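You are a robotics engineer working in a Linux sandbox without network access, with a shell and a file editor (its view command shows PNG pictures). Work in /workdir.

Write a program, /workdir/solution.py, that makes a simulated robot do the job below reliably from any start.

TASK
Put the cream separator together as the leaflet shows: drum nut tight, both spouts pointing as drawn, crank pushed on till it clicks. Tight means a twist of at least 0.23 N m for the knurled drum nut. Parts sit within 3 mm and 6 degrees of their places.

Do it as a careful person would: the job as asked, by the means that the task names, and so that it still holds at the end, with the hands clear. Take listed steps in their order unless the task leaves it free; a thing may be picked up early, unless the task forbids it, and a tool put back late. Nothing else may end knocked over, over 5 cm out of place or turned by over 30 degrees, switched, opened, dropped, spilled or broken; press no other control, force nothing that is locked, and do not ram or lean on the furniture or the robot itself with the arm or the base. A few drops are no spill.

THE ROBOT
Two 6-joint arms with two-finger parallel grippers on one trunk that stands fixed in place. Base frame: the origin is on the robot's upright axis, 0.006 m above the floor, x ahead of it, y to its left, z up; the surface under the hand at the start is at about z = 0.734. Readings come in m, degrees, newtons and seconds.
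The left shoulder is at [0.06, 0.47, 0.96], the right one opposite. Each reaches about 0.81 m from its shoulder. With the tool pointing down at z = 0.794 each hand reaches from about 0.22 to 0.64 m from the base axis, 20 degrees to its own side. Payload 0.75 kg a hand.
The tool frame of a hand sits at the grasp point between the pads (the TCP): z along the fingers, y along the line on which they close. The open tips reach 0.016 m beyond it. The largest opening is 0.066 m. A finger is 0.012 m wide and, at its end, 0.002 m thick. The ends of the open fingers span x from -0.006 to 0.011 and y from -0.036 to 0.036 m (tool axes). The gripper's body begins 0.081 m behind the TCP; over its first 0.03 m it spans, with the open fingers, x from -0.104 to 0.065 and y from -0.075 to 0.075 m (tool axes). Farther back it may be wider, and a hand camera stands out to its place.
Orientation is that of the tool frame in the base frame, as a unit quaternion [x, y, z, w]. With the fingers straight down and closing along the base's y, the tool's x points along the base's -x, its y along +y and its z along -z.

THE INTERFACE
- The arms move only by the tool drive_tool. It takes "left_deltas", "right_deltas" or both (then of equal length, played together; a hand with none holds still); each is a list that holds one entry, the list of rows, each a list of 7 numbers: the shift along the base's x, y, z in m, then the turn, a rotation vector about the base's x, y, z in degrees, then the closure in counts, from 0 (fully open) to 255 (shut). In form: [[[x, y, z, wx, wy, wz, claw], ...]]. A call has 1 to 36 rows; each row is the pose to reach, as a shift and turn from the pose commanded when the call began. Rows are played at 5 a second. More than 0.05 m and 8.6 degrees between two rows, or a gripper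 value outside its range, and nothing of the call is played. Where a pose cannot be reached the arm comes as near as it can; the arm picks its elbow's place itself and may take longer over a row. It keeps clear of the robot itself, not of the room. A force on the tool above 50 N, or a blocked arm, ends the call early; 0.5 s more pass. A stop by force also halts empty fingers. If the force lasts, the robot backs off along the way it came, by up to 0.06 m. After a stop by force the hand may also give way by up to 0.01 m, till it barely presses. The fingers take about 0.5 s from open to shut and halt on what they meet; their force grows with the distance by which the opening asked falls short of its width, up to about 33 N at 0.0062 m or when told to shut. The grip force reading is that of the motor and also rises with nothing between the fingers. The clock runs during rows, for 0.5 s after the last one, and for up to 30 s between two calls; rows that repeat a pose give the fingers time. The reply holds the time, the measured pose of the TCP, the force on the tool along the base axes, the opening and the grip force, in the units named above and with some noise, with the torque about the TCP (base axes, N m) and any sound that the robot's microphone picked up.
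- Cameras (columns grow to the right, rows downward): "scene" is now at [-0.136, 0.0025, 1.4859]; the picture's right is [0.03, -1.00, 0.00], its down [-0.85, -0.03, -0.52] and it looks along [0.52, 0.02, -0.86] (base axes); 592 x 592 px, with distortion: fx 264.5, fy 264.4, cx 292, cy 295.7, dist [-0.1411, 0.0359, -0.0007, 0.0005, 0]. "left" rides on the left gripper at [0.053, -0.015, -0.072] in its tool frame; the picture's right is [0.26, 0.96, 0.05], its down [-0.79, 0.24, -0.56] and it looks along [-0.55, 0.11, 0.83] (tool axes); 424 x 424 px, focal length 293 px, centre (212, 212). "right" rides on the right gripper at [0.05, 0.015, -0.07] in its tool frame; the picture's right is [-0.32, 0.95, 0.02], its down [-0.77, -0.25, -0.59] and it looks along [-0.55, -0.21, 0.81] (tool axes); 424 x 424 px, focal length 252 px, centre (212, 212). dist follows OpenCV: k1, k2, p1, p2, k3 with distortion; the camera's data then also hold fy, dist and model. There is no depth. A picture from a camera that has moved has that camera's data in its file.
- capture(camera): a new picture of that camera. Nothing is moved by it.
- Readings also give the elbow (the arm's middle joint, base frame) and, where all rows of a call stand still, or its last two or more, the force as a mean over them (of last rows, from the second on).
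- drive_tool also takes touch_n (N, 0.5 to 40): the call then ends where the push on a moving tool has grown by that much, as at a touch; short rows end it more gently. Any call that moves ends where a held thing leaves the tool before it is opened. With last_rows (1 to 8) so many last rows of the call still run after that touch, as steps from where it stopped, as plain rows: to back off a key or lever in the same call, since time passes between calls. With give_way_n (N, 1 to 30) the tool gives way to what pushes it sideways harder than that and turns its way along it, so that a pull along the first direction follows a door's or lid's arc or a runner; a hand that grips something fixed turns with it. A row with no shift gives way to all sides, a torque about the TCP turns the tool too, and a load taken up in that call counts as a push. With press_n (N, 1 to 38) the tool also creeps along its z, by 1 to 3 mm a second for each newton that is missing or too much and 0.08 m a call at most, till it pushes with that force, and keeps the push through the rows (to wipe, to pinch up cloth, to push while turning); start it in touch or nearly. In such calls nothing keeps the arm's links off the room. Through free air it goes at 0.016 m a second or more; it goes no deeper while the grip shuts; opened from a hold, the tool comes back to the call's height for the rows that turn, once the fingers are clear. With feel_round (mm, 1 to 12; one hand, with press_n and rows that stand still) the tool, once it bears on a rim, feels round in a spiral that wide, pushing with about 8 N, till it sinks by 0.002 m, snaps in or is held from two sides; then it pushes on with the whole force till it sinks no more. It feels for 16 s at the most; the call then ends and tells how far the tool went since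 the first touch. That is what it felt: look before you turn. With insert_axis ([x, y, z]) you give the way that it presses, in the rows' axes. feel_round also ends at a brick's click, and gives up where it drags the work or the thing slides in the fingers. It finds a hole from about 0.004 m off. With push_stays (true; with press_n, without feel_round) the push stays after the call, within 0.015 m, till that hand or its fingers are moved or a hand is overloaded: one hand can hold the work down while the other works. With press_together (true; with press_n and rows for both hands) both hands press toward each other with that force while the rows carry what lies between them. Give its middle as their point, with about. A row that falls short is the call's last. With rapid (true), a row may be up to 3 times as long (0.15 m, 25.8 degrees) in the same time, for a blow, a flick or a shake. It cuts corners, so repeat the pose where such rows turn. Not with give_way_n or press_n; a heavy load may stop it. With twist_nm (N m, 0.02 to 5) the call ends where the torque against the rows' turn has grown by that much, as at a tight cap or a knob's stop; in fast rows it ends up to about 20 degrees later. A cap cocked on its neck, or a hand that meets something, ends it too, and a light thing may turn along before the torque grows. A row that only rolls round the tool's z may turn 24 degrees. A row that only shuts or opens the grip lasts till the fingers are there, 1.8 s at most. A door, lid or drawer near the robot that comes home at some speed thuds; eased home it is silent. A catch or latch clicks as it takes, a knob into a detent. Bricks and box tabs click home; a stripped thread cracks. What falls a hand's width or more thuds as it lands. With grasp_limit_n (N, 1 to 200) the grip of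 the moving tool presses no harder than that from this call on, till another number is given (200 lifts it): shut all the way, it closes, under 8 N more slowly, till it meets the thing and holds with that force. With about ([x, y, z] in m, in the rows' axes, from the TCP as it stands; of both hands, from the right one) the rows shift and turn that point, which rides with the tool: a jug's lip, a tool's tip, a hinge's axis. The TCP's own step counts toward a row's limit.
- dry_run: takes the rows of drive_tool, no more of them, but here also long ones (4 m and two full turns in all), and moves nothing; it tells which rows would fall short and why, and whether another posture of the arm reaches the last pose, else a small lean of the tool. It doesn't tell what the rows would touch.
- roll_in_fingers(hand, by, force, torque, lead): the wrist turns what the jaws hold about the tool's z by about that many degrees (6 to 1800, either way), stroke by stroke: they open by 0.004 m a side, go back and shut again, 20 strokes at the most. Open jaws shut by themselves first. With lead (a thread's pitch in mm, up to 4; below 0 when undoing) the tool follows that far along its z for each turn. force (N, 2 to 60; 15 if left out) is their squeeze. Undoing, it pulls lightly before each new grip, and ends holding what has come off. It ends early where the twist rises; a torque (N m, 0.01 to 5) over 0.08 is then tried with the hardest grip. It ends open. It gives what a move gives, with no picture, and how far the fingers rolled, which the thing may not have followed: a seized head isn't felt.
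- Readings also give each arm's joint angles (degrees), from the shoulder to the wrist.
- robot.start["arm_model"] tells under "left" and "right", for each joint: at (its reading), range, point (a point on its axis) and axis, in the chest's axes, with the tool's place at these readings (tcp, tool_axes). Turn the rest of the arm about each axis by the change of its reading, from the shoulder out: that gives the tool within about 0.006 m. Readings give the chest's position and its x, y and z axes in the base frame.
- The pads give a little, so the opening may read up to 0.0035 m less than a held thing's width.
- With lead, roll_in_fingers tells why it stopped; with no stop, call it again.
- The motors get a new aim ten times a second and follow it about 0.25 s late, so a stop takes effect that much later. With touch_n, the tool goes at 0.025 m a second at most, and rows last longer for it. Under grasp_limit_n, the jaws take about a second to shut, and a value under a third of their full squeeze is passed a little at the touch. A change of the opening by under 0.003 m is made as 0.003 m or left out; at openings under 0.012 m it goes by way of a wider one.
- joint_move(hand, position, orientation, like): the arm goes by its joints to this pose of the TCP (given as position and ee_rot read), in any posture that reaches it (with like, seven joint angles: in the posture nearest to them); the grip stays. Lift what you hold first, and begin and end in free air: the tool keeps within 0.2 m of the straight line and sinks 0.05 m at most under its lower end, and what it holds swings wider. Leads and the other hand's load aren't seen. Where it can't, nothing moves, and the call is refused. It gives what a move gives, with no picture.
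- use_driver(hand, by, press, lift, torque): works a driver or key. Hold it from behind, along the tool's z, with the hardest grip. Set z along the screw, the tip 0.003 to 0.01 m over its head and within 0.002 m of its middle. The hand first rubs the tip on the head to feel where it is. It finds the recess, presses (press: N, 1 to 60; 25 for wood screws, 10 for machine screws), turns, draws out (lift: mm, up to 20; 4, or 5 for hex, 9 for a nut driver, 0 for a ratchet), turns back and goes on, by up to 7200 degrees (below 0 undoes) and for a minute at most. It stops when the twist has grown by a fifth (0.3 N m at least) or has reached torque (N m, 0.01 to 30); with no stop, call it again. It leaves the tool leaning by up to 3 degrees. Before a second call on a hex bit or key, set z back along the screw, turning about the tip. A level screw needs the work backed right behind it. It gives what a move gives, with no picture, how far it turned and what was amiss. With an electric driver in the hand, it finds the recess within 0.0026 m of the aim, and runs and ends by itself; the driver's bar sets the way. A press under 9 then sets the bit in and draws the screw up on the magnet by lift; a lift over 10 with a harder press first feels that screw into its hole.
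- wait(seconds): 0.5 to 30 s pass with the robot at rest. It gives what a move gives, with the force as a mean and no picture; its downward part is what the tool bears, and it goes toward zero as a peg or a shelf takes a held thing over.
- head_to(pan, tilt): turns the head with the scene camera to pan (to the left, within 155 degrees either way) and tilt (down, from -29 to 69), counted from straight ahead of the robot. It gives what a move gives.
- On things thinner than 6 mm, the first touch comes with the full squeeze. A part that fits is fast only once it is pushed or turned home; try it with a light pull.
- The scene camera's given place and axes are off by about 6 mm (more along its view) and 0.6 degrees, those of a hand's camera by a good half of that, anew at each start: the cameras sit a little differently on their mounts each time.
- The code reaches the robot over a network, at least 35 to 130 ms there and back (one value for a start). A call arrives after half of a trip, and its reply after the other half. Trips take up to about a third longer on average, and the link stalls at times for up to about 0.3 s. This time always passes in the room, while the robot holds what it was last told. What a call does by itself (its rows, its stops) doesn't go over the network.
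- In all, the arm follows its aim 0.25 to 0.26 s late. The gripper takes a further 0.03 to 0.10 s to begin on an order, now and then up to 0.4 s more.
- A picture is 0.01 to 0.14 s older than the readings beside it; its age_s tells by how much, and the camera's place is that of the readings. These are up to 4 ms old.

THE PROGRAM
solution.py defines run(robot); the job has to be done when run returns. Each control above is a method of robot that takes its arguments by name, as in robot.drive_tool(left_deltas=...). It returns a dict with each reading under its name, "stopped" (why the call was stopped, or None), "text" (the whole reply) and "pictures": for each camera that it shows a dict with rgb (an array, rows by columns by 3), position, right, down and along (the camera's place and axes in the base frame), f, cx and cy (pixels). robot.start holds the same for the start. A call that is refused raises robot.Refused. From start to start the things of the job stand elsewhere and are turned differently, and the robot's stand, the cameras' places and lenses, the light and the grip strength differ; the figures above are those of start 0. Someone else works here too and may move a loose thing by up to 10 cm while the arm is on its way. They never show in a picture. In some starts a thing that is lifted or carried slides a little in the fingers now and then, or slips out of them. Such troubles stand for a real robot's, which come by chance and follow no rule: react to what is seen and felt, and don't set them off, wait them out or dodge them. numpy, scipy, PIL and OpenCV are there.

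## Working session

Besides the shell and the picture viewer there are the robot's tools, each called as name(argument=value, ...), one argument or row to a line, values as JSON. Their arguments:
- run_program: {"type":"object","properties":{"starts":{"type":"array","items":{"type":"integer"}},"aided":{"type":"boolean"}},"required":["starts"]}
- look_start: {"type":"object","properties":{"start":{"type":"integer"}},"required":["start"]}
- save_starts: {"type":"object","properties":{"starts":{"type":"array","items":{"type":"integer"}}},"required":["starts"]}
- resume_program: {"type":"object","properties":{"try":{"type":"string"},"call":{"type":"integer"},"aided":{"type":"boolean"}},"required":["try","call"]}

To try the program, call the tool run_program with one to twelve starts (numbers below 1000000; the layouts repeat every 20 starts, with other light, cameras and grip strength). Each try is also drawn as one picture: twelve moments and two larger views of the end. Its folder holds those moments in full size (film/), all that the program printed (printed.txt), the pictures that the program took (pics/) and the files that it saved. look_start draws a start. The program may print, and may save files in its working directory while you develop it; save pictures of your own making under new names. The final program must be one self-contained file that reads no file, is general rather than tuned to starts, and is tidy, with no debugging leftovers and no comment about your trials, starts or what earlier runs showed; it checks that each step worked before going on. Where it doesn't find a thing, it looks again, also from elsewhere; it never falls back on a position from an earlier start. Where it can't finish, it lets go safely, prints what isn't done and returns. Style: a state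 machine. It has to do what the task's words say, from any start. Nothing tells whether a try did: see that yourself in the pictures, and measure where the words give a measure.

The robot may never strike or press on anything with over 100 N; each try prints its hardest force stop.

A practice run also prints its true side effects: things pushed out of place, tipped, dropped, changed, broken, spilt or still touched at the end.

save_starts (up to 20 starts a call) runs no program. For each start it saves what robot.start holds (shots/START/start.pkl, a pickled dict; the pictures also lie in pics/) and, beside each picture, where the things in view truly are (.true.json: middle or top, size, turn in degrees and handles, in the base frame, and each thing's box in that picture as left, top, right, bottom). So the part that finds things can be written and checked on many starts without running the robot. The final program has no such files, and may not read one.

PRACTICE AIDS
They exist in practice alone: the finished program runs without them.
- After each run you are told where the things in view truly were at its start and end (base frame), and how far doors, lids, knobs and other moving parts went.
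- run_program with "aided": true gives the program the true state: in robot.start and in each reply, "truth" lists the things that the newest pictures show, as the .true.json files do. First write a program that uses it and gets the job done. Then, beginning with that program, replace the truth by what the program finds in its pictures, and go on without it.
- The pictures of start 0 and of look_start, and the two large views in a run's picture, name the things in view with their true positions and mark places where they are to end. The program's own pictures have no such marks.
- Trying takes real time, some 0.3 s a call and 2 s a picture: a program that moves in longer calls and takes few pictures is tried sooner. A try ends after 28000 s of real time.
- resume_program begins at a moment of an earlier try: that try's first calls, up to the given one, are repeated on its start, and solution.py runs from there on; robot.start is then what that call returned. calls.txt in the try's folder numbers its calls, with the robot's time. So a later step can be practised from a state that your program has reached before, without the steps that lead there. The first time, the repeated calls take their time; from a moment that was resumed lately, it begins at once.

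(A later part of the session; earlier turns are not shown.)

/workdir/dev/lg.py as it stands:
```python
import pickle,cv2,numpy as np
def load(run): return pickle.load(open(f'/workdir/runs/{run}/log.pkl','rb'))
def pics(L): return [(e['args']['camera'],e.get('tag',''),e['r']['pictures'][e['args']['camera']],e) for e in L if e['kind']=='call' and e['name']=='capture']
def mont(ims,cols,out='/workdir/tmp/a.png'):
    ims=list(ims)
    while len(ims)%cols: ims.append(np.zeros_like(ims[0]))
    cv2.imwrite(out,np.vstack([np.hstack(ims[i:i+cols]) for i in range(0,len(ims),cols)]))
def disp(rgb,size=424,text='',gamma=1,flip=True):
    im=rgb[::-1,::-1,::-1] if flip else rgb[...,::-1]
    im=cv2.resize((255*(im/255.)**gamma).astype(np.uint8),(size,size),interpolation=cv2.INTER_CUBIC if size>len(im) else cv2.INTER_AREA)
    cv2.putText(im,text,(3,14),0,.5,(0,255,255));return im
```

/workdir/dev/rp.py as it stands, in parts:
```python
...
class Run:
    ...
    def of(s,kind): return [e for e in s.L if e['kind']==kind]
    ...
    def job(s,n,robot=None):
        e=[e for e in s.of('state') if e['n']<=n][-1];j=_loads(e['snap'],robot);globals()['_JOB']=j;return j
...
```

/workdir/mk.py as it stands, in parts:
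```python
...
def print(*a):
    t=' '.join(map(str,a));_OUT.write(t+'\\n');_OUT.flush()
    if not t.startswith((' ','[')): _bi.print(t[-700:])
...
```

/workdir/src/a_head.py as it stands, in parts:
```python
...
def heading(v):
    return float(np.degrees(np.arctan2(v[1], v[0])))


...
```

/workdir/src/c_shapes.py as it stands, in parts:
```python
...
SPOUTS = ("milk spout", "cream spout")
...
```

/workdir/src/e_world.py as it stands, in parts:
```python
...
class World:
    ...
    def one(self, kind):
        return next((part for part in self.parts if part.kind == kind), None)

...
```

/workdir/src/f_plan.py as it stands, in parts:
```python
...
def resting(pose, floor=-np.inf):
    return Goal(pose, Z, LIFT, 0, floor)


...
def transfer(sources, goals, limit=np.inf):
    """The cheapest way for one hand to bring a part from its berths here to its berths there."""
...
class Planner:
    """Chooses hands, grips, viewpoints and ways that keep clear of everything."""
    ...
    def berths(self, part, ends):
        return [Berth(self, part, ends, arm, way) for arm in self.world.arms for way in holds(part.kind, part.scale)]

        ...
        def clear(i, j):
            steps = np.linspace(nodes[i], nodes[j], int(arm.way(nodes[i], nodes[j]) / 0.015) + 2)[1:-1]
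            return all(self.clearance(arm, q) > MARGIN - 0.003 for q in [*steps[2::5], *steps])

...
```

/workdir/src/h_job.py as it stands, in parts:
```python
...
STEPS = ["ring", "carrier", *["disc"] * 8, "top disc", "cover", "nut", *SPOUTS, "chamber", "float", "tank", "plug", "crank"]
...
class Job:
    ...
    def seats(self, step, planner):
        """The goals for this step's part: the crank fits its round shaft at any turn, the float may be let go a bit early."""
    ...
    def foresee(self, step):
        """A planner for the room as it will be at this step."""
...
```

```bash
cd /workdir && cat src/c_shapes.py src/d_view.py
```

```text
# ---------------------------------------------------------------- shapes

class Lathe:
    """A solid of revolution. The profile is (radius, height) in mm, counter-clockwise round the material;
    the corners listed in smooth show no edge of their own."""

    def __init__(self, profile, smooth=(), origin=(0, 0, 0), axis=Z):
        self.frame = Pose(np.array(origin) * MM, between(Z, axis))
        self.corner = np.array(profile) * MM
        self.side = np.roll(self.corner, -1, axis=0) - self.corner
        self.normal = unit(self.side[:, ::-1] * [1, -1])
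        self.smooth = np.isin(np.arange(len(profile)), smooth)
        middle = (self.corner[:, 1].min() + self.corner[:, 1].max()) / 2
        self.centre = self.frame(Z * middle)
        self.radius = np.linalg.norm(self.corner - [0, middle], axis=1).max()

    def outline(self, eye, step):
        """Points on the edges and contours that face the eye, and their tangents."""
        e = self.frame.local(eye)
        (r, z), n = self.corner.T, self.normal
        away, bearing = np.hypot(e[0], e[1]) + 1e-9, np.arctan2(e[1], e[0])
        level = n[:, 0] * r + n[:, 1] * (z - e[2])
        i, share = spread(np.where(r > MM, np.clip(2 * np.pi * r / step, 12, 160), 0))
        phase = 2 * np.pi * share
        before, after = (n[k, 0] * away * np.cos(phase) > level[k] for k in (i - 1, i))
        seen = np.where(self.smooth[i], before != after, before | after)
        i, phase = i[seen], phase[seen]
        grazing = level / (n[:, 0] * away + 1e-12)
        j, share = spread(np.where((abs(grazing) < 1) & (r + np.roll(r, -1) > 0),
                                   np.linalg.norm(self.side, axis=1) / step + 0.5, 0))
        flank = self.corner[j] + share[:, None] * self.side[j]
        rz = np.vstack([self.corner[i], flank, flank])
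        phase = bearing + np.concatenate([phase, np.arccos(grazing[j]), -np.arccos(grazing[j])])
        cos, sin = np.cos(phase), np.sin(phase)
        slope = np.vstack([np.zeros((len(i), 2)), unit(self.side[j]), unit(self.side[j])])
        round_ = np.arange(len(phase)) < len(i)
        tangent = np.c_[slope[:, 0] * cos - round_ * sin, slope[:, 0] * sin + round_ * cos, slope[:, 1]]
        return self.frame(np.c_[rz[:, 0] * cos, rz[:, 0] * sin, rz[:, 1]]), tangent @ self.frame.R.T

    @lru_cache(None)
    def surface(self, step):
        side, share = spread(np.linalg.norm(self.side, axis=1) / step + 0.8)
        r, z = (self.corner[side] + share[:, None] * self.side[side]).T
        ring, share = spread(2 * np.pi * r / step + 0.5)
        return self.frame(np.c_[r[ring] * np.cos(2 * np.pi * share), r[ring] * np.sin(2 * np.pi * share), z[ring]])

    def hides(self, points, eye):
        p, e = self.frame.local(points), self.frame.local(eye)
        u, far = unit(e - p), np.linalg.norm(e - p, axis=1)[:, None]
        rise = np.where(abs(self.side[:, 1]) < 1e-5, 1e-5, self.side[:, 1])
        above = p[:, 2:] - self.corner[:, 1]
        r0, r1 = self.corner[:, 0] + self.side[:, 0] / rise * above, self.side[:, 0] / rise * u[:, 2:]
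        a = (u[:, :2] ** 2).sum(1)[:, None] - r1 ** 2 + 1e-15
        b = (u[:, :2] * p[:, :2]).sum(1)[:, None] - r0 * r1
        square = b * b - a * ((p[:, :2] ** 2).sum(1)[:, None] - r0 ** 2)
        t = (np.sqrt(np.maximum(square, 0)) * np.array([1, -1])[:, None, None] - b) / a
        share = (above + t * u[:, 2:]) / rise
        return ((square > 0) & (t > 1.2 * MM) & (t < far) & (share >= 0) & (share <= 1)).any((0, 2))

    def distance(self, points):
        p = self.frame.local(points)
        d = np.c_[np.hypot(p[:, 0], p[:, 1]), p[:, 2]][:, None] - self.corner
        share = np.clip((d * self.side).sum(2) / (self.side ** 2).sum(1), 0, 1)
        gap = np.linalg.norm(d - share[..., None] * self.side, axis=2).min(1)
        level = d[..., 1] / (self.side[:, 1] + 1e-12)
        inside = ((level >= 0) & (level < 1) & (level * self.side[:, 0] > d[..., 0])).sum(1) % 2
        return np.where(inside, -gap, gap)


class Box:
    """A block between two corners, in mm."""

    def __init__(self, low, high):
        self.ends = np.array([low, high]) * MM
        self.centre = self.ends.mean(0)
        self.radius = np.linalg.norm(self.ends[1] - self.centre)

    def outline(self, eye, step):
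        faces = np.array([eye < self.ends[0], eye > self.ends[1]])
        points, tangents = [np.zeros((0, 3))], [np.zeros((0, 3))]
        for k, u, v in np.ndindex(3, 2, 2):
            i, j = (k + 1) % 3, (k + 2) % 3
            if faces[u, i] or faces[v, j]:
                length = self.ends[1, k] - self.ends[0, k]
                share = spread([length / step + 0.5])[1]
                line = np.zeros((len(share), 3))
                line[:, k], line[:, i], line[:, j] = self.ends[0, k] + share * length, self.ends[u, i], self.ends[v, j]
                points.append(line)
                tangents.append(np.tile(np.eye(3)[k], (len(share), 1)))
        return np.vstack(points), np.vstack(tangents)

    def surface(self, step):
        return np.array(list(product(*(np.linspace(a, b, int((b - a) / step) + 2) for a, b in self.ends.T))))

    def hides(self, points, eye):
        t = (self.ends[:, None] - points) / (unit(eye - points) + 1e-12)
        enter, leave = t.min(0).max(1), t.max(0).min(1)
        return (leave > enter + 1e-5) & (leave > 1.2 * MM) & (enter < np.linalg.norm(eye - points, axis=1))

    def distance(self, points):
        d = abs(points - self.centre) - (self.ends[1] - self.centre)
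        return np.linalg.norm(np.maximum(d, 0), axis=1) + np.minimum(d.max(1), 0)


def spread(counts):
    """For so many samples on each of several pieces: the piece of each sample and its place (0..1) on it."""
    counts = np.asarray(counts).astype(int)
    piece = np.repeat(np.arange(len(counts)), counts)
    return piece, (np.arange(len(piece)) - (np.cumsum(counts) - counts)[piece] + 0.5) / counts[piece]


def rod(radius, length, origin, axis, smooth=(1,)):
    return Lathe([(0, 0), (radius, 0), (radius, length), (0, length)], smooth, origin, axis)


def spout(height, floor, hole, outlet):
    wall = [(53, 0), (56, 0), (56, 7), (62, 7), (62, height), (57.3, height), (57.3, floor), (hole, floor + 2.6),
            (hole, floor), (53, floor - 2)]
    return [Lathe(wall, (0, 2, 8, 9)), rod(8.5, 64, (61.5, 0, outlet), (1, 0, -0.1), (1, 2)),
            rod(8.4, 25, (124.7, 0, outlet - 5.5), (1, 0, -1))]


# The maker's sizes. A given machine is a few percent larger or smaller throughout: that scale is measured.
SHAPES = {
    "body": [Lathe([(0, 11), (57.9, 11), (50.6, 31.3), (43.2, 63.8), (61, 109), (61, 125.2), (56.9, 125.2),
                    (56.9, 117.6), (40.3, 117.6), (40.3, 133.4), (31, 133.4), (31, 137.2), (29.9, 138.4),
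                    (7, 138.4), (7, 225.3), (6, 226.3), (0, 226.3)], (2, 3, 4, 11, 14)),
             Box((-64, -74, 0), (64, 74, 10)),
             Lathe([(0, 50), (21.2, 50), (21.2, 63.7), (11.9, 70), (5.2, 70), (5.2, 88), (0, 88)], (1, 2, 3),
                   (0, 0, 94.3), -Y)]
            + [rod(5.1, 4, (x, y, 11), Z) for x in (-52.2, 52.2) for y in (-62.1, 62.1)],
    "ring": [Lathe([(31.7, 0), (39, 0), (39, 4), (31.7, 4)])],
    "carrier": [Lathe([(7.3, 0), (29, 0), (16, 18.5), (10.6, 18.5), (10.6, 63), (9.5, 67), (7.3, 67)], (4,))],
    "disc": [Lathe([(15, 16), (28, 0), (29, 0), (29, 2.9), (16.1, 18.7), (11.1, 18.7), (11.1, 16)], (0, 1, 3, 6))],
    "top disc": [Lathe([(15, 16), (28, 0), (29, 0), (29, 3), (16, 18.8), (14.8, 18.8), (14.8, 29.8), (11.2, 29.8),
                        (11.2, 16)], (0, 1, 3, 8))],
    "cover": [Lathe([(32, 0), (38, 0), (38, 40), (18.6, 68.4), (18.6, 78), (7.2, 78), (7.2, 72), (16, 66), (32, 40)],
                    (0, 2, 3, 6, 7, 8))],
    "nut": [Lathe([(7.2, 0), (15.3, 0), (15.3, 12.9), (7.2, 12.9)])],
    "milk spout": spout(70, 49.1, 40.8, 54.9),
    "cream spout": spout(56, 24.9, 30, 31.3),
    "chamber": [Lathe([(4.9, 0), (56, 0), (56, 7), (62, 7), (62, 42), (58.2, 42), (58.2, 9.1), (53.9, 9.1), (53.9, 3.5),
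                       (29.6, 3.5), (29.6, 10.5), (26.9, 10.5), (26.9, 3), (4.9, 3)], (0, 2))],
    "float": [Lathe([(0, 0), (24, 0), (24, 20.5), (20, 25), (0, 25)])],
    "tank": [Lathe([(7.2, 0), (56, 0), (56, 7), (61.7, 7), (93.9, 44.2), (100, 93), (98.1, 93), (91, 45), (58.1, 9.1),
                    (12, 9.1), (12, 34.7), (7.3, 34.7)], (0, 2, 3, 4, 7))],
    "plug": [Lathe([(0, 0), (5.5, 0), (5.5, 88.2), (12.1, 88.2), (12.1, 105.2), (9, 108.3), (0, 108.3)])],
    "crank": [Lathe([(0, 20), (6, 20), (6, 0), (11.8, 0), (11.8, 22.9), (0, 22.9)], (1,), axis=-Y),
              Box((10, -21.6, -6.3), (84.7, -14.6, 6.3)),
              Lathe([(0, 22), (8.8, 22), (11.8, 30.4), (11.8, 75.1), (7.9, 82.1), (0, 82.1)], (2, 3), (78.5, 0, 0), -Y)],
    "peg": [rod(8.9, 34.5, (0, 0, 11.2), Z)],
    "board": [Box((-81.7, -170, 0), (81.7, 170, 11.2))],
    "cross": [Box((-44, -11, 0), (44, 11, 11)), Box((-11, -44, 0), (11, 44, 10.9))],
    "stand": [Lathe([(0, 0), (26.1, 0), (26.1, 5.9), (16, 5.9), (16, 36), (6.6, 36), (6.6, 6), (0, 6)])],
    "leaflet": [Box((0, -199, 3), (2, 199, 292))],
    "table": [Box((-275, -650, -30), (455, 650, 0))],
    "walls": [Box((-900, 675, -750), (520, 875, 1500)), Box((480, -1200, -750), (680, 875, 1500)),
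              Box((50, -1200, -750), (520, -675, 1500))],
    "robot": [Box((-400, -700, 0), (175, 700, 833)), rod(60, 800, (-120, 0, 833), Z)]
             + [rod(75, 150, (60, y, 833), Z) for y in (-470, 470)],
}
REACH = {kind: max(np.linalg.norm(solid.centre) + solid.radius for solid in solids) for kind, solids in SHAPES.items()}
RESTS_AT = {"ring": 11, "disc": 24.3, "plug": 6, "crank": 11.8}  # mm over the table, as laid out
PLUG_LYING = turn(Y, 85.7)  # on its tip and the edge of its knob
SPOUTS = ("milk spout", "cream spout")
UNROUND = (*SPOUTS, "crank")
FOOTPRINT = {kind: solids[0].corner[:, 0].max() / MM for kind, solids in SHAPES.items()
             if isinstance(solids[0], Lathe) and kind not in ("peg", "plug")}
# The parts that are not grey: logarithms of red over green and of blue over green.
HUES = {"ring": (0.7, -0.27), "carrier": (-0.4, 0.25), "top disc": (0.05, -0.65), "nut": (0.05, -0.55),
        "cream spout": (0.2, -0.9), "float": (0.75, -0.25), "stand": (0.2, -0.4)}


class Part:
    """A thing in the room. Its place is "table", "hand", "lost", or on the machine: "put" till it is checked,
    "thread" for the loose nut, "askew", and "machine" once it sits right."""

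    def __init__(self, kind, pose, scale):
        self.kind, self.pose, self.scale = kind, pose, scale
        self.solids = SHAPES[kind]
        self.place = "table"

    def at(self, pose):
        return Part(self.kind, pose, self.scale)

    def point(self, mm):
        return self.pose(np.asarray(mm) * MM * self.scale)

    @property
    def middle(self):
        return self.pose(self.solids[0].centre * self.scale)

    def local(self, points):
        return self.pose.local(points) / self.scale

    def outline(self, eye, step):
        points, tangents = zip(*(solid.outline(self.local(eye), step) for solid in self.solids))
        return self.pose(np.vstack(points) * self.scale), np.vstack(tangents) @ self.pose.R.T

    def surface(self, step=0.012):
        return self.pose(np.vstack([solid.surface(step) for solid in self.solids]) * self.scale)

    def hides(self, points, eye):
        p, e = self.local(points), self.local(eye)
        rays = unit(p - e)
        hidden = np.zeros(len(p), bool)
        for solid in self.solids:
            d = solid.centre - e
            near = ~hidden & (d @ d - (rays @ d) ** 2 < solid.radius ** 2)
            if near.any():
                hidden[near] = solid.hides(p[near], e)
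        return hidden

    def distance(self, points, beyond=0.08):
        """From each point to the surface; far ones are only told as being beyond."""
        p = self.local(points)
        gap = np.full(len(p), beyond)
        for solid in self.solids:
            near = np.linalg.norm(p - solid.centre, axis=1) < solid.radius + beyond
            if near.any():
                gap[near] = np.minimum(gap[near], solid.distance(p[near]) * self.scale)
        return gap


# ---------------------------------------------------------------- pictures

class View:
    """A picture of a hand camera, with the means to match outlines against it."""

    def __init__(self, arm, picture):
        self.arm, self.opening = arm, arm.opening
        self.rgb, self.focal = picture["rgb"], picture["f"]
        self.centre = np.array([picture["cx"], picture["cy"]]) - 0.5
        self.size = np.array(self.rgb.shape[1::-1])
        self.q = arm.inverse(camera_pose(picture) @ arm.mount.inv())
        self.nudge, self.anchor, self.doubt = np.zeros(6), np.zeros(6), ROUGH_CAMERA
        self.locate()
        self.tones = cv2.GaussianBlur(np.sqrt(self.rgb.astype(np.float32) / 255 + 0.02), (0, 0), 0.6)
        self.free = self.beside_fingers()

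    def beside_fingers(self):
        """A mask of the pixels that this hand's fingers do not cover."""
        mask = np.zeros(self.rgb.shape[:2], np.uint8)
        mask[3:-3, 3:-3] = 1
        corners = np.array([[(x, y, z + 1) for x in (x0 - 1, x1 + 1) for y in (y0 - 1.2, y1 + 1.2)]
                            for z, x0, x1, y0, y1 in FINGER]) * MM + Y * self.opening / 2
        for side in (1, -1):
            c = self.arm.eye().local(corners * [1, side, 1])
            pixels = np.round(c[..., :2] / np.maximum(c[..., 2:], 3 * MM) * self.focal + self.centre).astype(np.int32)
            for pair in zip(pixels, pixels[1:]):
                cv2.fillConvexPoly(mask, cv2.convexHull(np.vstack(pair)), 0)
        return mask > 0

    def blank(self, centres, radii):
        """Takes what these spheres cover out of the mask."""
        mask = self.free.astype(np.uint8)
        for pixel, depth, radius in zip(self.project(centres), self.pose.local(centres)[:, 2], radii):
            if depth > radius:
                cv2.circle(mask, np.round(pixel).astype(int).tolist(), int((radius + 2 * MM) * self.focal / depth) + 1, 0, -1)
        self.free = mask > 0

    def locate(self):
        pose = self.arm.tool(self.q) @ self.arm.eye()
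        self.pose = pose.turned(spin(self.nudge[3:])).shifted(self.nudge[:3])

    def frozen(self):
        """A copy whose camera stays where it is during fits."""
        view = copy(self)
        view.anchor, view.doubt = self.nudge, doubt(0, 0)
        return view

    def project(self, points):
        c = self.pose.local(points)
        return c[..., :2] / np.maximum(c[..., 2:], 1e-4) * self.focal + self.centre

    def shows(self, pixels):
        """Whether these pixels lie in the picture and beside the fingers."""
        at = np.clip(np.round(pixels), 0, self.size - 1).astype(int)
        return self.free[at[..., 1], at[..., 0]]

    def outline(self, parts, others=(), spacing=4.0):
        """Visible outline samples of the parts: points, pixels, normals in the picture, and which part."""
        eye = self.pose.p
        pieces = [(np.zeros((0, 3)), np.zeros((0, 3)), np.zeros(0, int))]
        for k, part in enumerate(parts):
            c = self.pose.local(part.pose(part.solids[0].centre))
            if (abs(c[:2]) < c[2] * self.size / 2 / self.focal + 0.2).all():
                points, tangents = part.outline(eye, max(np.linalg.norm(c), 0.08) * spacing / self.focal)
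                pieces.append((points, tangents, np.full(len(points), k)))
        points, tangents, owner = (np.concatenate(column) for column in zip(*pieces))
        keep = np.flatnonzero(self.shows(self.project(points)))
        for part in {*parts, *others}:
            keep = keep[~part.hides(points[keep], eye)]
        pixels = self.project(points[keep])
        along = unit(self.project(points[keep] + 1e-4 * tangents[keep]) - pixels)
        return points[keep], pixels, along[:, ::-1] * [1, -1], owner[keep]

    def edges(self, pixels, normals, reach):
        """The way along each normal to the best edge within reach pixels, and that edge's weight."""
        steps = np.arange(-2 * reach - 2, 2 * reach + 3) / 2
        lines = pixels[:, None] + steps[:, None] * normals[:, None]
        aside = (normals[:, ::-1] * [1.5, -1.5])[:, None]
        tones = sum(sample(self.tones, lines + k * aside, cv2.INTER_CUBIC) for k in (-1, 0, 1)) / 3
        slope, steps = np.linalg.norm(tones[:, 2:] - tones[:, :-2], axis=2), steps[2:-2]
        a, b, c = slope[:, :-2], slope[:, 1:-1], slope[:, 2:]
        merit = np.where((b >= a) & (b > c) & self.shows(lines[:, 2:-2]), b / (b + 0.03), 0)
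        merit = merit * np.exp(-0.5 * (steps / (0.6 * reach)) ** 2)
        best = np.arange(len(pixels)), merit.argmax(1)
        a, b, c = a[best], b[best], c[best]
        offset = steps[best[1]] + np.clip(0.25 * (a - c) / np.minimum(a - 2 * b + c, -1e-9), -0.5, 0.5)
        return offset, np.where(merit[best] > 0, np.clip((b - 0.008) / 0.03, 0, 1), 0)

    @cached_property
    def field(self):
        """The direction of the edges at each pixel, as a vector of twice its angle."""
        tones = cv2.GaussianBlur(self.tones, (0, 0), 0.6)
        gx, gy = cv2.Sobel(tones, cv2.CV_32F, 1, 0) / 8, cv2.Sobel(tones, cv2.CV_32F, 0, 1) / 8
        field = np.dstack([(gx * gx - gy * gy).sum(2), 2 * (gx * gy).sum(2)])
        return field * (self.free / (np.linalg.norm(field, axis=2) + 0.012 ** 2))[..., None]

    @lru_cache(16)
    def grain(self, blur):
        return cv2.GaussianBlur(self.field, (0, 0), blur)

    def votes(self, part, places, others):
        """For a round part shifted to each of the places: its outline's agreement, and the share of it in sight."""
        middle = places + part.pose(part.solids[0].centre * part.scale)
        sight = self.pose.p - middle
        seen = np.flatnonzero((np.linalg.norm(sight, axis=1) < 0.6)
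                              & (abs(self.project(middle) - self.centre) < self.size / 2).all(1))
        for other in others:
            seen = seen[~other.hides(middle[seen], self.pose.p)]
        dips = np.round(np.degrees(np.arcsin(unit(sight[seen])[:, 2])) / 10) * 10
        field = np.dstack([self.grain(2.0) * self.free[..., None], self.free]).astype(np.float32)
        result = np.zeros((len(places), 2))
        for dip in np.unique(dips):
            group = seen[dips == dip]
            eye = part.pose.p + 0.45 * turn(Y, -dip) @ X
            points, tangents = part.outline(eye, 4 * MM)
            keep = np.flatnonzero(~part.hides(points, eye))
            keep = keep[np.linspace(0, len(keep) - 1, 40).astype(int)]
            toward = unit(sight[group] * [1, 1, 0])
            basis = self.pose.R.T @ np.stack([toward, np.cross(Z, toward), np.tile(Z, (len(group), 1))], axis=2)
            basis = basis.transpose(1, 0, 2).astype(np.float32)
            c = basis @ (points[keep] - part.pose.p).T.astype(np.float32)
            c += self.pose.local(places[group] + part.pose.p).T[..., None].astype(np.float32)
            t = basis @ tangents[keep].T.astype(np.float32)
            u, v = c[:2] / np.maximum(c[2], 0.01)
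            du, dv = t[0] - u * t[2], t[1] - v * t[2]
            found = sample(field, np.dstack([u * self.focal + float(self.centre[0]), v * self.focal + float(self.centre[1])]))
            along = (found[..., 0] * (dv * dv - du * du) - found[..., 1] * 2 * du * dv) / (du * du + dv * dv + 1e-9)
            result[group] = np.c_[along.mean(1), found[..., 2].mean(1)]
        return result

    def pull(self, points, normals):
        """How far each sample moves along its normal, in pixels, per metre that its point moves."""
        c = self.pose.local(points)
        return np.c_[normals, -(normals * c[:, :2]).sum(1) / c[:, 2]] * (self.focal / c[:, 2:]) @ self.pose.R.T


def sample(image, pixels, method=cv2.INTER_LINEAR):
    """The image's values at a two-dimensional array of pixel positions."""
    return cv2.remap(image, np.ascontiguousarray(pixels, np.float32), None, method, borderMode=cv2.BORDER_REPLICATE)


def doubled(normals):
    x, y = normals[..., 0], normals[..., 1]
    return np.stack([x * x - y * y, 2 * x * y], axis=-1)


class Overview:
    """A picture of the head's camera: coarse, but it shows the whole table."""

    def __init__(self, picture):
        self.rgb, self.pose = picture["rgb"].astype(np.float32), camera_pose(picture)
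        self.focal = np.array([picture["f"], picture.get("fy", picture["f"])])
        self.centre = np.array([picture["cx"], picture["cy"]])
        self.distortion = picture.get("dist", [0] * 5)

    def colours(self, points):
        c = self.pose.local(points)
        flat = c[..., :2] / c[..., 2:]
        square = (flat ** 2).sum(-1, keepdims=True)
        return sample(self.rgb, flat * (1 + square * (self.distortion[0] + square * self.distortion[1])) * self.focal + self.centre)

    def body(self, table):
        """The place of the largest red thing."""
        x, y = np.mgrid[0.25:0.8:0.004, -0.5:0.5:0.004]
        red, green, _ = np.moveaxis(self.colours(np.dstack([x, y, np.full(x.shape, table + 0.05)])), 2, 0)
        redness = cv2.GaussianBlur(np.clip(((red - green) / (red + green + 10) - 0.15) / 0.2, 0, 1), (0, 0), 10)
        return np.array([x.flat[redness.argmax()], y.flat[redness.argmax()]])

    def rectangle(self, corners, maps, places, likeness):
        """Of the linear maps and places of a rectangle, those with the most likeness just inside its edges
        and the least just outside."""
        ends = np.roll(corners, -1, axis=0)
        edges = np.linspace(corners, ends, 14)[1:-1]
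        rings = np.vstack([edges + unit(np.roll(ends - corners, 1, axis=0)) * out * MM for out in (-14, -5, 5, 14)]).reshape(-1, 3)
        scores = np.array([likeness(self.colours(places[:, None] + rings @ M.T)) @ np.repeat([1, -1], len(rings) // 2) for M in maps])
        k, place = np.unravel_index(scores.argmax(), scores.shape)
        return maps[k], places[place]

    def table(self, body):
        """The pose of the table to whose middle the body is bolted."""
        def hue(colours):
            return np.log(colours + 10) @ np.float32([[1, 0, 0], [-1, -1, 0.25], [0, 1, 0]])

        (near, right, _), (far, left, _) = SHAPES["table"][0].ends
        usual = np.median(hue(self.colours(body(np.moveaxis(np.mgrid[near:far:30j, right:left:30j, 0:1], 0, -1)[:, :, 0]))), axis=(0, 1))
        R, place = self.rectangle(np.array([(near, right, 0), (far, right, 0), (far, left, 0), (near, left, 0)]),
                                  [body.R @ turn(Z, yaw) for yaw in np.arange(-8, 8, 0.5)],
                                  body(list(product(*[np.arange(-0.08, 0.08, 0.004)] * 2, [0]))),
                                  lambda colours: -np.minimum(np.linalg.norm(hue(colours) - usual, axis=-1), 0.35))
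        return Pose(place, R)

    def leaflet(self, table):
        """The leaflet on the table: a sheet that is brighter than what is round it."""
        (_, right, bottom), (_, left, top) = SHAPES["leaflet"][0].ends
        M, place = self.rectangle(np.array([(0, right, bottom), (0, right, top), (0, left, top), (0, left, bottom)]),
                                  [table.R @ turn(Z, yaw) @ turn(Y, 30) * scale
                                   for yaw, scale in product(range(-10, 11, 2), np.arange(0.88, 1.2, 0.03))],
                                  table(list(product(np.arange(0.05, 0.42, 0.008), np.arange(-0.5, 0.5, 0.008), [0]))),
                                  lambda colours: np.log(colours[..., 0] + 20))
        scale = np.linalg.norm(M[0])
        return Part("leaflet", Pose(place, M / scale), scale)


DRAWING = (0, -131, 41)  # on the leaflet, in mm: the middle of the machine as drawn from above


def read_drawing(view, leaflet):
    """The line of sight to the view from above, and in it each spout's bearing on the body; None if unclear."""
    right, up = np.meshgrid(np.arange(-90, 90, 0.6), np.arange(-90, 90, 0.6))
    points = leaflet.point(np.dstack([0 * up, -right, up]) + DRAWING)
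    pixels = view.project(points)
    tones = cv2.GaussianBlur(2 * np.log(sample(view.tones, pixels)), (0, 0), 0.7)
    slope = np.dstack(np.gradient(cv2.GaussianBlur(tones[..., 1], (0, 0), 1.5))[::-1])
    slope *= (view.shows(pixels) / (np.linalg.norm(slope, axis=2) + 0.03))[..., None]
    offsets = np.dstack(np.meshgrid(np.arange(-62, 63.0), np.arange(-62, 63.0)))
    circles = []
    for radius in range(26, 58):
        kernel = unit(offsets) * np.maximum(0, 1 - abs(np.linalg.norm(offsets, axis=2, keepdims=True) - radius)) / (2 * np.pi * radius)
        score = sum(cv2.filter2D(slope[..., k], -1, kernel[..., k]) for k in (0, 1))
        circles.append((score.max(), radius, *np.unravel_index(score.argmax(), score.shape)))
    merit, radius, row, column = max(circles)
    degrees = np.arange(360.0)
    band = [column, row] + radius * np.linspace(1.08, 1.24, 6)[:, None, None] * np.c_[np.cos(np.radians(degrees)), np.sin(np.radians(degrees))]
    if merit < 0.45 or sample(view.shows(pixels).astype(np.float32), band).min() < 1:
        return None
    shade = sample(tones, band)
    shade = np.median(shade, axis=1, keepdims=True) - shade
    apart = abs(wrap(degrees[:, None] - degrees))
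    stubs = []
    for signal in (shade[..., 0], shade[..., 2] - shade[..., 0], shade[..., 0]):  # the crank, the yellow spout, the white one
        signal = signal * np.all([abs(wrap(degrees - at)) > 12 for at, _ in stubs], axis=0)
        strength = (signal @ (apart < 7) / 13).min(0)  # unlike the caption, a stub reaches right up to the circle
        weight = np.maximum(signal.min(0), 0) * (apart[strength.argmax()] < 11) + 1e-9
        stubs.append((strength.argmax() + wrap(degrees - strength.argmax()) @ weight / weight.sum(), strength.max()))
    note(kind="drawing", merit=merit, radius=radius, stubs=np.round(stubs, 2).tolist())
    (crank, dark), (cream, yellow), (milk, pale) = stubs
    if dark < 0.4 or yellow < 0.12 or pale < 0.08:
        return None
    return unit(points[row, column] - view.pose.p), wrap(np.array([milk, cream]) - crank - 90)
```

```bash
cd /workdir && cat dev/t27.py dev/rp.py dev/why.py dev/ed.py dev/t21.py; cat mk.py; cat o.sh; ls dev runs
```

```text
"""offline feasibility of the whole job: t27.py RUN:START..."""
from rp import *
for name in sys.argv[1:]:
    R=Run(name);n=[e['n'] for e in R.of('state') if e['state']=='approach']+[58];j=R.job(n[0]);w=j.world
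    if not hasattr(w,'room'):
        from t21 import survey
        import io,contextlib
        with contextlib.redirect_stdout(io.StringIO()): j2=survey(name)[1]
        import rp;j=j2;w=j.world
    j.bearings=dict(zip(SPOUTS,(90,180)));out=[];t0=time.process_time()
    for step,kind in enumerate(STEPS):
        if kind=='disc' and step!=9: continue
        ps=[p for p in w.parts if p.kind==kind]
        if not ps: continue
        P=j.foresee(step);p=[p for p in P.world.parts if p.kind==kind and p.place=='table'][0]
        a,b=P.berths(p,[resting(p.pose)]),P.berths(p,j.seats(step,P));plan=transfer(a,b);s='%s %.1f'%(kind[:5],plan.cost)
        if plan.cost>5:
            s+='(src %.1f'%(transfer(a,a).cost/2);r=P.relay(p,a,b,plan.cost-2);s+=' relay %.1f'%r.cost if r.arm else ''
            if not r.arm or r.cost>8:
                for e in (0,13,14,15):
                    if e<step: a=j.foresee(e).berths(p,[resting(p.pose)]);s+=' e%d %.1f'%(e,transfer(a,a).cost/2)
            s+=')'
        if plan.cost>3: out.append(s)
    print(name,'%.0fs'%(time.process_time()-t0),', '.join(out),flush=True)
import sys,glob,time,json,os,pickle,re
os.environ['OPENBLAS_NUM_THREADS']='1'
sys.path.insert(0,'/workdir/dev')
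from lg import mont,disp
for _f in sorted(glob.glob('/workdir/src/*.py'))+['/workdir/dev/harness.py']: exec(compile(open(_f).read(),_f,'exec'))
class Run:
    def __init__(s,name):
        s.dir=sorted(glob.glob('/workdir/runs/'+name.replace(':','_start')))[-1];s.L=pickle.load(open(s.dir+'/log.pkl','rb'))
        s.calls={e['n']:e for e in s.L if e['kind']=='call'};caps=[n for n,e in s.calls.items() if e['name']=='capture']
        fs=sorted((f for f in glob.glob(s.dir+'/pics/*.png')),key=lambda f:int(os.path.basename(f).split('_')[0]));s.files=dict(zip(caps[::-1],fs[::-1]))
    def rgb(s,n): return cv2.imread(s.files[n])[...,::-1].copy()
    def of(s,kind): return [e for e in s.L if e['kind']==kind]
    def reply(s,n):
        r=dict(s.calls[n]['r'])
        if n in s.files: r['pictures']={c:dict(p,rgb=s.rgb(n)) for c,p in r['pictures'].items()}
        return r
    def job(s,n,robot=None):
        e=[e for e in s.of('state') if e['n']<=n][-1];j=_loads(e['snap'],robot);globals()['_JOB']=j;return j
    def view(s,n,job):
        side=s.calls[n]['args']['camera'];a=job.arms[side=='right'];m=max(k for k in s.calls if k<n and k not in s.files)
        for b in job.arms: b.read(s.reply(m))
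        p=s.reply(n)['pictures'][side];_RGB[id(p['rgb'])]=(n,p['rgb']);v=View(a,p);o=job.planner.other(a);v.blank(*o.spheres(o.q,o.opening));return v
    def truth(s,n,name=''):
        return [t for t in s.calls[n]['r'].get('truth',[]) if name in t['name']]
def tile(run,e,vd,size=400,zoom=1.,every=True):
    v=View.__new__(View);v.rgb=run.rgb(vd['n']);v.size=np.array(v.rgb.shape[1::-1]);v.pose=Pose(vd['p'],vd['R']);v.focal=vd['f'];v.centre=vd['c'];v.free=np.unpackbits(vd['free'])[:v.rgb[...,0].size].reshape(v.rgb.shape[:2])>0
    p=Part(e['part'][0],Pose(*e['part'][1:]),e['scale']);others=[Part(k,Pose(a,R),1 if k=='leaflet' else e['scale']) for k,a,R,pl in e['parts']]
    return paint(v,p,others,size,zoom,'%d %s %s %d'%(vd['n'],vd['side'][0],p.kind,max(e['merits'])*100),every)
def paint(v,p,others,size=400,zoom=1.,text='',every=True):
    half=np.clip((max(p.solids[0].radius,.06 if p.kind=='crank' else 0)*1.3+.025)*v.focal/max(v.pose.local(p.middle)[2],.03)/zoom,20,212);c=np.clip(v.project(p.middle),half,424-half);k=size/2/half
    M=np.array([[-k,0,size/2+k*c[0]],[0,-k,size/2+k*c[1]]]);im=cv2.warpAffine((255*(v.rgb[...,::-1]/255.)**.8).astype(np.uint8),M,(size,size),flags=cv2.INTER_CUBIC)
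    for ps,col in((others,(255,0,255)),([p],(0,255,0))) if every else ():
        if ps:
          for u in v.outline(ps,others+[p],spacing=max(2.5,7/k**.6))[1]@M[:,:2].T+M[:,2]: cv2.circle(im,tuple(map(int,np.round(u*16))),10,col,-1,cv2.LINE_AA,4)
    cv2.putText(im,text,(3,14),0,.5,(0,255,255));return im
from rp import *
def why(P,part,end,rise=.045,out=Z):
    w=P.world
    for arm in w.arms:
        for cost,hold,alike in holds(part.kind,w.scale):
            c=Counter();best=99
            for k in range(len(hold.p)):
                tool=end@hold[k];q=np.array([arm.joints(t) for t in(tool,backed(tool),tool.shifted(out*rise))])
                if arm.strain(q).max()==np.inf:
                    bad=((q<arm.LIMITS[0])|(q>arm.LIMITS[1])).any(0)
                    if not bad[2]: c['q%d'%(bad.argmax()+1)]+=1
                    continue
                worst=(1,'')
                for i in range(3):
                    ce,r=arm.spheres(q[i],gape(part,hold[k]))
                    g=ce[:,2]-w.table-r;worst=min(worst,(g.min(),'table'))
                    for o in P.standing(part)+[part.at(end)]+w.room:
                        g=o.distance(ce)-r;worst=min(worst,(g.min(),'%s/r%.0f'%(o.kind,r[g.argmin()]*1e3)))
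                if worst[0]>0:
                    empty,loaded=arm.imagined(WIDEST),arm.imagined(girth(part,hold[k]),part,hold[k].inv())
                    ok=P.climb(empty,q[1]) and P.climb(loaded,q[2]);c['ok' if ok else 'shut']+=1
                    if ok: best=min(best,arm.strain(q).max()+P.crowding(arm,q,gape(part,hold[k]),P.standing(part)+[part.at(end)]))
                else: c[worst[1]]+=1
            if c: print('  ',arm.side,'%.0f'%(angle(hold[0].axis,-Z)*np.sign(-hold[0].R[2,0]+1e-6)),dict(c.most_common(5)),'%.1f'%best if best<99 else '')
def near(P,arm,q):
    ce,r=arm.spheres(q,arm.opening)
    if arm.load:
        pts=arm.load.at(arm.tool(q)@arm.hold).surface(.02);ce=np.vstack([ce,pts]);r=np.r_[r,np.full(len(pts),.003)]
    L=[((o.distance(ce)-r).min(),o.kind,(o.distance(ce)-r).argmin()) for o in P.standing()+P.world.room]+[((ce[:,2]-r-P.world.table).min(),'table',0),(P.apart(arm,ce,r)-.02,'other',0)]
    g,k,i=min(L);return '%s %.0f r%.0f'%(k,g*1e3,r[i]*1e3)
if __name__=='__main__':
    R=Run(sys.argv[1]);j=R.job(int(sys.argv[2]));kind=STEPS[j.done];p=[p for p in j.world.parts if p.kind==kind and p.place!='machine'][0]
    print(sys.argv[1],kind,p.pose.p*1e3,'body',j.world.one('body').pose.p*1e3);why(j.planner,p,p.pose)
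    if len(sys.argv)>3: g=j.seats(kind)[0];print(' goal');why(j.planner,p,g.pose,g.rise,g.out)
def sub(f,a,b):
    f='/workdir/src/'+f if '/' not in f else f
    s=open(f).read();assert s.count(a)==1,(f,a,s.count(a));open(f,'w').write(s.replace(a,b))
def cut(f,a,b,new):
    f='/workdir/src/'+f if '/' not in f else f
    s=open(f).read();assert s.count(a)==1,(f,a,s.count(a));i=s.index(a);j=s.index(b,i+1) if b else len(s);open(f,'w').write(s[:i]+new+s[j:])
"""offline survey on recorded runs: t21.py RUN:START ..."""
from rp import *
class Fake:
    Refused=KeyError
    def __init__(s,R):
        s.R=R;s.start=R.of('start')[0]['r'];s.caps=sorted(R.files);s.last=s.start
    def capture(s,camera):
        n=s.caps.pop(0);r=s.R.reply(n);assert camera in r['pictures'];return r
    def __getattr__(s,name):
        def f(**k): return s.R.reply(s.caps[0]-1)
        return f
def survey(name):
    R=Run(name);j=Job(Fake(R));globals()['_JOB']=j;j.survey();return R,j
if __name__=='__main__':
  ims=[]
  for name in sys.argv[1:]:
    import io,contextlib;f=io.StringIO();t0=time.process_time()
    with contextlib.redirect_stdout(f): R,j=survey(name)
    print(name,'%.0fs'%(time.process_time()-t0),re.sub(r'\[.*?\]|   find |\n','',f.getvalue().replace('\n','|')))
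    w=j.world;b=w.one('body');print('   table',b.pose.local(w.bench.pose.p)*1e3,'%.1f'%heading(b.pose.R.T@w.bench.pose.R[:,0]),'leaflet',w.bench.pose.local(j.leaflet.pose.p)*1e3,'%.2f %.2f'%(j.leaflet.scale,w.scale))
    T={(t['name'],round(t['centre'][0],2),round(t['centre'][1],2)):t for n in sorted(R.files)[:27] for t in R.truth(n)}
    print('   off',[(p.kind,round(d*1e3)) for p in w.parts if p.kind in STEPS and p.kind not in UNROUND for d in [min([np.linalg.norm(t['centre'][:2]-p.pose.p[:2]) for t in T.values() if {'disc':'cone','float':'red fl','tank':'tank','ring':'sealing'}.get(p.kind,p.kind) in t['name']],default=9.999)] if d>.003],Counter(STEPS)-Counter(p.kind for p in w.parts))
    o=Overview(R.reply(min(R.files))['pictures']['scene']);x,y=np.mgrid[.6:-.4:-0.005,.9:-.9:-0.005];b=w.bench
    im=o.colours(b.pose(np.dstack([x,y,0*x]))).astype(np.uint8)[...,::-1].copy()
    for v in (.65,-.65): im[::6,int((.9-v)/.005)]=(0,0,255)
    for v in (.455,-.275): im[int((.6-v)/.005),::6]=(0,0,255)
    for p in b.pose.local(j.leaflet.outline(o.pose.p,.02)[0]):
        e=b.pose.local(o.pose.p);q=e+(p-e)*e[2]/(e[2]-p[2]);cv2.circle(im,(int((.9-q[1])/.005),int((.6-q[0])/.005)),1,(0,255,0))
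    cv2.imwrite('/workdir/tmp/ov_%s.png'%name.split(':')[1],im)

import resource;print('rss',resource.getrusage(0).ru_maxrss//1000)
#!/usr/bin/env python
"""mk.py [-r RUN CALL [STATE]] [-u 'expr of job,state'] [-x extra.py] : builds a development solution.py"""
import sys,glob,pickle,zlib,base64,argparse
ap=argparse.ArgumentParser();ap.add_argument('-r',nargs='+');ap.add_argument('-u');ap.add_argument('-x');ap.add_argument('-v',action='store_true');a=ap.parse_args()
s=''.join(open(f).read() for f in sorted(glob.glob('/workdir/src/*.py')))+open('/workdir/dev/harness.py').read()
if not a.v: s+='''
import builtins as _bi
_OUT=open('out.txt','w')
def print(*a):
    t=' '.join(map(str,a));_OUT.write(t+'\\n');_OUT.flush()
    if not t.startswith((' ','[')): _bi.print(t[-700:])
'''
if a.x: s+=open(a.x).read()
if a.u: s+='\n_UNTIL = lambda job, state: %s\n'%a.u
if a.r:
    L=pickle.load(open(glob.glob('/workdir/runs/%s/log.pkl'%a.r[0])[0],'rb'));e=[e for e in L if e['kind']=='state' and e['n']==int(a.r[1])][0]
    s+='\n_RESUME = %r\n'%((e['n'],a.r[2] if len(a.r)>2 else e['state'],base64.b64encode(zlib.compress(e['snap']))),);print(e['state'],e['done'])
open('/workdir/solution.py','w').write(s);compile(s,'solution.py','exec')
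#!/bin/bash
# o.sh RUN:START n0 n1 [m] : log lines between these calls (m: with misses)
python - "$@" <<'PY'
import sys,re,glob
r=sys.argv[1].replace(':','_start');n0,n1=int(sys.argv[2]),int(sys.argv[3]);m=len(sys.argv)>4;n=0;pre=''
for l in open(glob.glob(f'/workdir/runs/{r}/out.txt')[0]):
    k=re.match(r'\s*\[(\d+)\]',l)
    if k:n=int(k.group(1))
    if not n0<=n<=n1 or('] miss' in l and not m):continue
    l=re.sub(r'np.float64|cpu \d+| T \[.*' if '] miss' in l else r'np.float64|cpu \d+','',l);l=re.sub(r'(\.\d\d)\d{4,}',r'\1',l);l=re.sub(r'\s+',' ',l).strip().replace('[ ','[').replace(' ]',']')
    k=re.match(r'\[(\d+)\] ([A-Z_]+) ',l)
    if k: pre+=(l if k.group(2)=='CHOOSE' else '%s %s'%k.groups())+' ';continue
    if '] stop {' in l or '>> stops so far' in l: continue
    print(pre+l[:220]);pre=''
print(pre)
PY
dev:
ba.py
cams1.pkl
e1.py
e2.py
e27.py
e28.py
e29.py
e30.py
e31.py
ed.py
err0.pkl
fake.py
fr.py
harness.py
init0.py
lay.py
lg.py
off.py
plot.py
rp.py
s1.py
s2.py
s3.py
s4.py
s5.py
s6.py
s7.py
state.pkl
state2.pkl
state3.pkl
t1.py
t10.py
t11.py
t12.py
t13.py
t14.py
t15.py
t16.py
t17.py
t18.py
t19.py
t2.py
t20.py
t21.py
t22.py
t23.py
t24.py
t25.py
t26.py
t27.py
t3.py
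t4.py
t5.py
t6.py
t7.py
t8.py
t9.py
v.py
w0.pkl
w1.pkl
w2.pkl
w3.pkl
w4.pkl
w5.pkl
w6.pkl
w7.pkl
w8.pkl
w9.pkl
why.py
x_c.py
x_grip.py
x_nut.py
x_old.py
x_p.py
x_plug.py
x_rep.py
x_survey.py

runs:
002_start1
003_start0
004_start0
005_start0
006_start0
007_start0
008_start0
009_start0
009_start1
009_start2
009_start3
009_start4
009_start5
009_start6
009_start7
009_start8
009_start9
010_start0
011_start3
012_start0
012_start3
012_start5
013_start5
014_start5
015_start5
016_start5
017_start5
018_start5
019_start5
020_start5
021_start5
022_start5
023_start5
024_start5
025_start5
026_start5
027_start1
027_start2
027_start3
027_start4
027_start6
027_start7
027_start8
027_start9
028_start100
028_start107
028_start110
028_start111
028_start112
028_start113
028_start114
028_start115
028_start116
028_start117
028_start118
028_start119
```

```bash
cd /workdir/dev && cat > t28.py <<'E'
"""timed feasibility: t28.py RUN:START [kinds]"""
from rp import *
name=sys.argv[1]
R=Run(name);n=[e['n'] for e in R.of('state') if e['state']=='approach']+[58];j=R.job(n[0]);w=j.world
j.bearings=dict(zip(SPOUTS,(90,180)))
print('body',w.one('body').pose.p*1e3,heading(w.one('body').pose.R[:,0]),w.scale)
cnt=Counter();_c=Planner.climb
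def climb(*a,**k):
    t=time.process_time();r=_c(*a,**k);cnt['climb']+=1;cnt['fail']+=r is None;cnt['t']+=time.process_time()-t;return r
Planner.climb=climb
for step,kind in enumerate(STEPS):
    if kind=='disc' and step!=9 or sys.argv[2:] and kind not in sys.argv[2:]: continue
    t0=time.process_time();cnt.clear()
    P=j.foresee(step);p=[p for p in P.world.parts if p.kind==kind and p.place=='table'][0]
    a,b=P.berths(p,[resting(p.pose)]),P.berths(p,j.seats(step,P));plan=transfer(a,b)
    print(kind,p.pose.p*1e3,'%.1f %.1fs'%(plan.cost,time.process_time()-t0),dict(cnt),flush=True)
    if plan.cost>5:
        t0=time.process_time();cnt.clear();print('   src %.1f %.1fs'%(transfer(a,a).cost/2,time.process_time()-t0),dict(cnt),flush=True)
E
timeout 200 python t28.py 028:113 & timeout 200 python t28.py 028:111 > /tmp/b.txt; wait; cat /tmp/b.txt
```

```text
body [491.8 138.7 745.2] 0.4434253590272131 1.04884744066605
ring [ 359.1 -205.1  756.8] 7.4 1.8s {'climb': 4, 'fail': 0, 't': 0.5726857200000002}
   src 0.5 1.2s {'climb': 2, 'fail': 0, 't': 0.1332437319999995}
carrier [360.5 187.7 745.2] 0.2 0.3s {'climb': 4, 'fail': 0, 't': 0.23338643000000037}
disc [412.9 504.1 770.7] 0.9 2.5s {'climb': 4, 'fail': 0, 't': 0.5004952349999989}
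top disc [654.9  76.6 745.2] inf 0.2s {}
   src inf 0.0s {}
cover [ 294.4 -124.4  745.2] 0.1 0.2s {'climb': 4, 'fail': 0, 't': 0.1352171129999995}
nut [305.1  61.7 745.2] 0.4 1.0s {'climb': 4, 'fail': 0, 't': 0.5086426409999989}
milk spout [547.4 -24.7 745.2] inf 0.1s {}
   src 0.1 0.5s {'climb': 2, 'fail': 0, 't': 0.4522932569999991}
cream spout [621.4 363.6 745.2] 0.1 0.5s {'climb': 4, 'fail': 0, 't': 0.288510092000001}
chamber [564.8 497.  745.2] 0.1 0.5s {'climb': 4, 'fail': 0, 't': 0.23490002099999785}
float [621.7 664.4 745.2] 0.1 0.2s {'climb': 4, 'fail': 0, 't': 0.049581078999999306}
tank [ 518.5 -343.   745.2] inf 0.1s {}
   src 0.0 0.1s {'climb': 2, 'fail': 0, 't': 0.0016899109999997108}
plug [376.8  57.8 751.5] 0.5 1.0s {'climb': 4, 'fail': 0, 't': 0.8599710799999993}
crank [474.9 -83.7 757.6] inf 142.5s {'climb': 116, 'fail': 70, 't': 139.96815523600003}
   src 0.2 0.0s {}
body [504.5 129.5 744.9] 3.072417721781718 0.9826339927948741
ring [ 454.4 -132.   755.7] 2.4 0.8s {'climb': 4, 'fail': 0, 't': 0.44694242299999987}
carrier [312.5 -81.8 744.9] 0.1 0.3s {'climb': 4, 'fail': 0, 't': 0.213050953}
disc [292.  455.4 768.8] 0.6 1.1s {'climb': 4, 'fail': 0, 't': 0.48567731400000014}
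top disc [489.2 664.2 744.9] 0.2 0.2s {'climb': 4, 'fail': 0, 't': 0.06861577299999944}
cover [374.4 140.  744.9] 0.1 0.1s {'climb': 4, 'fail': 0, 't': 0.0809765420000006}
nut [399.1  -0.8 744.9] 0.5 1.1s {'climb': 4, 'fail': 0, 't': 0.3153457420000003}
milk spout [528.6 272.8 744.9] 0.3 1.1s {'climb': 4, 'fail': 0, 't': 0.9821059170000002}
cream spout [565.1 -29.8 744.9] inf 0.1s {}
   src 0.2 0.5s {'climb': 2, 'fail': 0, 't': 0.4487862050000002}
chamber [580.  462.4 744.9] 0.1 0.5s {'climb': 4, 'fail': 0, 't': 0.23354296900000104}
float [340.6  -2.9 744.9] 0.1 0.7s {'climb': 4, 'fail': 0, 't': 0.632074534}
tank [ 661.1 -346.1  744.9] inf 0.1s {}
   src 0.0 0.0s {'climb': 2, 'fail': 0, 't': 0.0015152309999999503}
plug [661.7 101.6 750.8] 9.9 2.7s {'climb': 4, 'fail': 0, 't': 2.2908980340000005}
   src 8.8 3.5s {'climb': 3, 'fail': 2, 't': 3.538285069999997}
crank [ 364.9 -208.9  756.5] inf 52.4s {'climb': 44, 'fail': 23, 't': 51.676264639000046}
   src 0.1 0.0s {}
```

```bash
cd /workdir/dev && timeout 250 python why.py 028:113 9999 & cd /workdir/dev && timeout 250 python why.py 028:116 9999 > /tmp/b.txt; wait; cat /tmp/b.txt; cat /workdir/dev/lay.py | head -40
```

```text
028:113 top disc [654.9  76.6 745.2] body [491.8 138.7 745.2]
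   left 35 {'q2': 5, 'body/r17': 1} 
   left 42 {'q2': 3, 'ring/r21': 3, 'body/r17': 3, 'disc/r42': 2, 'body/r42': 1} 
   left 49 {'q2': 4, 'body/r21': 4, 'q5': 4, 'carrier/r42': 2, 'disc/r42': 2} 
   left 55 {'q5': 5, 'q2': 4, 'body/r21': 4, 'body/r40': 2, 'carrier/r42': 1} 
   left 61 {'q2': 5, 'body/r21': 5, 'q5': 4, 'body/r36': 2, 'q4': 1} 
   left 68 {'q2': 6, 'body/r21': 5, 'q4': 2, 'body/r40': 2, 'body/r42': 2} 
   left -45 {'body/r31': 5, 'body/r21': 4, 'q2': 2, 'q6': 2, 'disc/r42': 1} 
   left -60 {'q2': 5, 'body/r21': 4, 'q5': 4, 'body/r40': 2, 'cream spout/r31': 1} 
028:116 cover [656.2  44.9 742.6] body [516.5  93.3 742.6]
   left 42 {'body/r17': 3} 
   left 49 {'disc/r21': 3, 'body/r17': 2, 'top disc/r40': 2, 'top disc/r36': 2, 'ring/r21': 1} 
   left 55 {'q5': 5, 'body/r21': 4, 'disc/r40': 4} 
   left 61 {'body/r21': 4, 'q5': 4, 'disc/r40': 3, 'q2': 2, 'q4': 1} 
   left 68 {'body/r21': 4, 'q5': 4, 'q2': 2, 'carrier/r40': 2, 'q4': 1} 
   left -45 {'body/r31': 3, 'q6': 3, 'top disc/r21': 1, 'disc/r21': 1, 'body/r42': 1} 
   left -60 {'body/r21': 4, 'q5': 4, 'body/r25': 3, 'q2': 2, 'q4': 1} 
   right 68 {'q2': 1} 
import json,glob,numpy as np,cv2,pickle
im=np.full((800,1500,3),255,np.uint8)
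col={'rubber sealing ring':(0,0,255),'disc carrier':(255,0,0),'cone disc':(200,200,200),'brass top disc':(0,140,160),'drum cover':(80,80,80),'white milk spout':(200,200,0),'yellow cream spout':(0,220,255),'float chamber':(0,160,0),'red float':(255,0,255)}
P=lambda x,y:(int(750-y*1000),int(950-x*1000))
for x in np.arange(.2,.95,.1): cv2.line(im,P(x,.75),P(x,-.75),(230,230,230));cv2.putText(im,'%.1f'%x,P(x,.74),0,.5,(0,0,0))
for y in np.arange(-.7,.75,.1): cv2.line(im,P(.15,y),P(.95,y),(230,230,230));cv2.putText(im,'%.1f'%y,P(.16,y),0,.5,(0,0,0))
for s in range(20):
    seen={}
    for f in glob.glob(f'shots/{s}/pics/*.true.json'):
        for t in json.load(open(f))['things']: seen[t['name'],tuple(t['centre'])]=t
    for (n,c),t in seen.items():
        cv2.circle(im,P(*c[:2]),6,col.get(n,(0,0,0)),-1)
        if n!='cone disc': cv2.putText(im,str(s),P(c[0],c[1]-.006),0,.4,(0,0,0))
    st=pickle.load(open(f'shots/{s}/start.pkl','rb'))
    print(s,sorted(set(n for n,c in seen if n not in col)),np.round(st['left_position'],3),np.round(st['right_position'],3),np.round(st['chest position'],3),[round(t['size'][2]/.067,3) for (n,c),t in seen.items() if n=='disc carrier'],[t['foot_top_z'][0] for (n,c),t in seen.items() if n=='disc carrier'],[round(st['pictures'][k]['f']) for k in('scene','left','right')])
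for sg in(1,-1):
    for r in(.5,.6,.7,.8): cv2.circle(im,P(.06,.47*sg),int(r*1000),(200,160,160))
cv2.imwrite('tmp/a.png',im)
```

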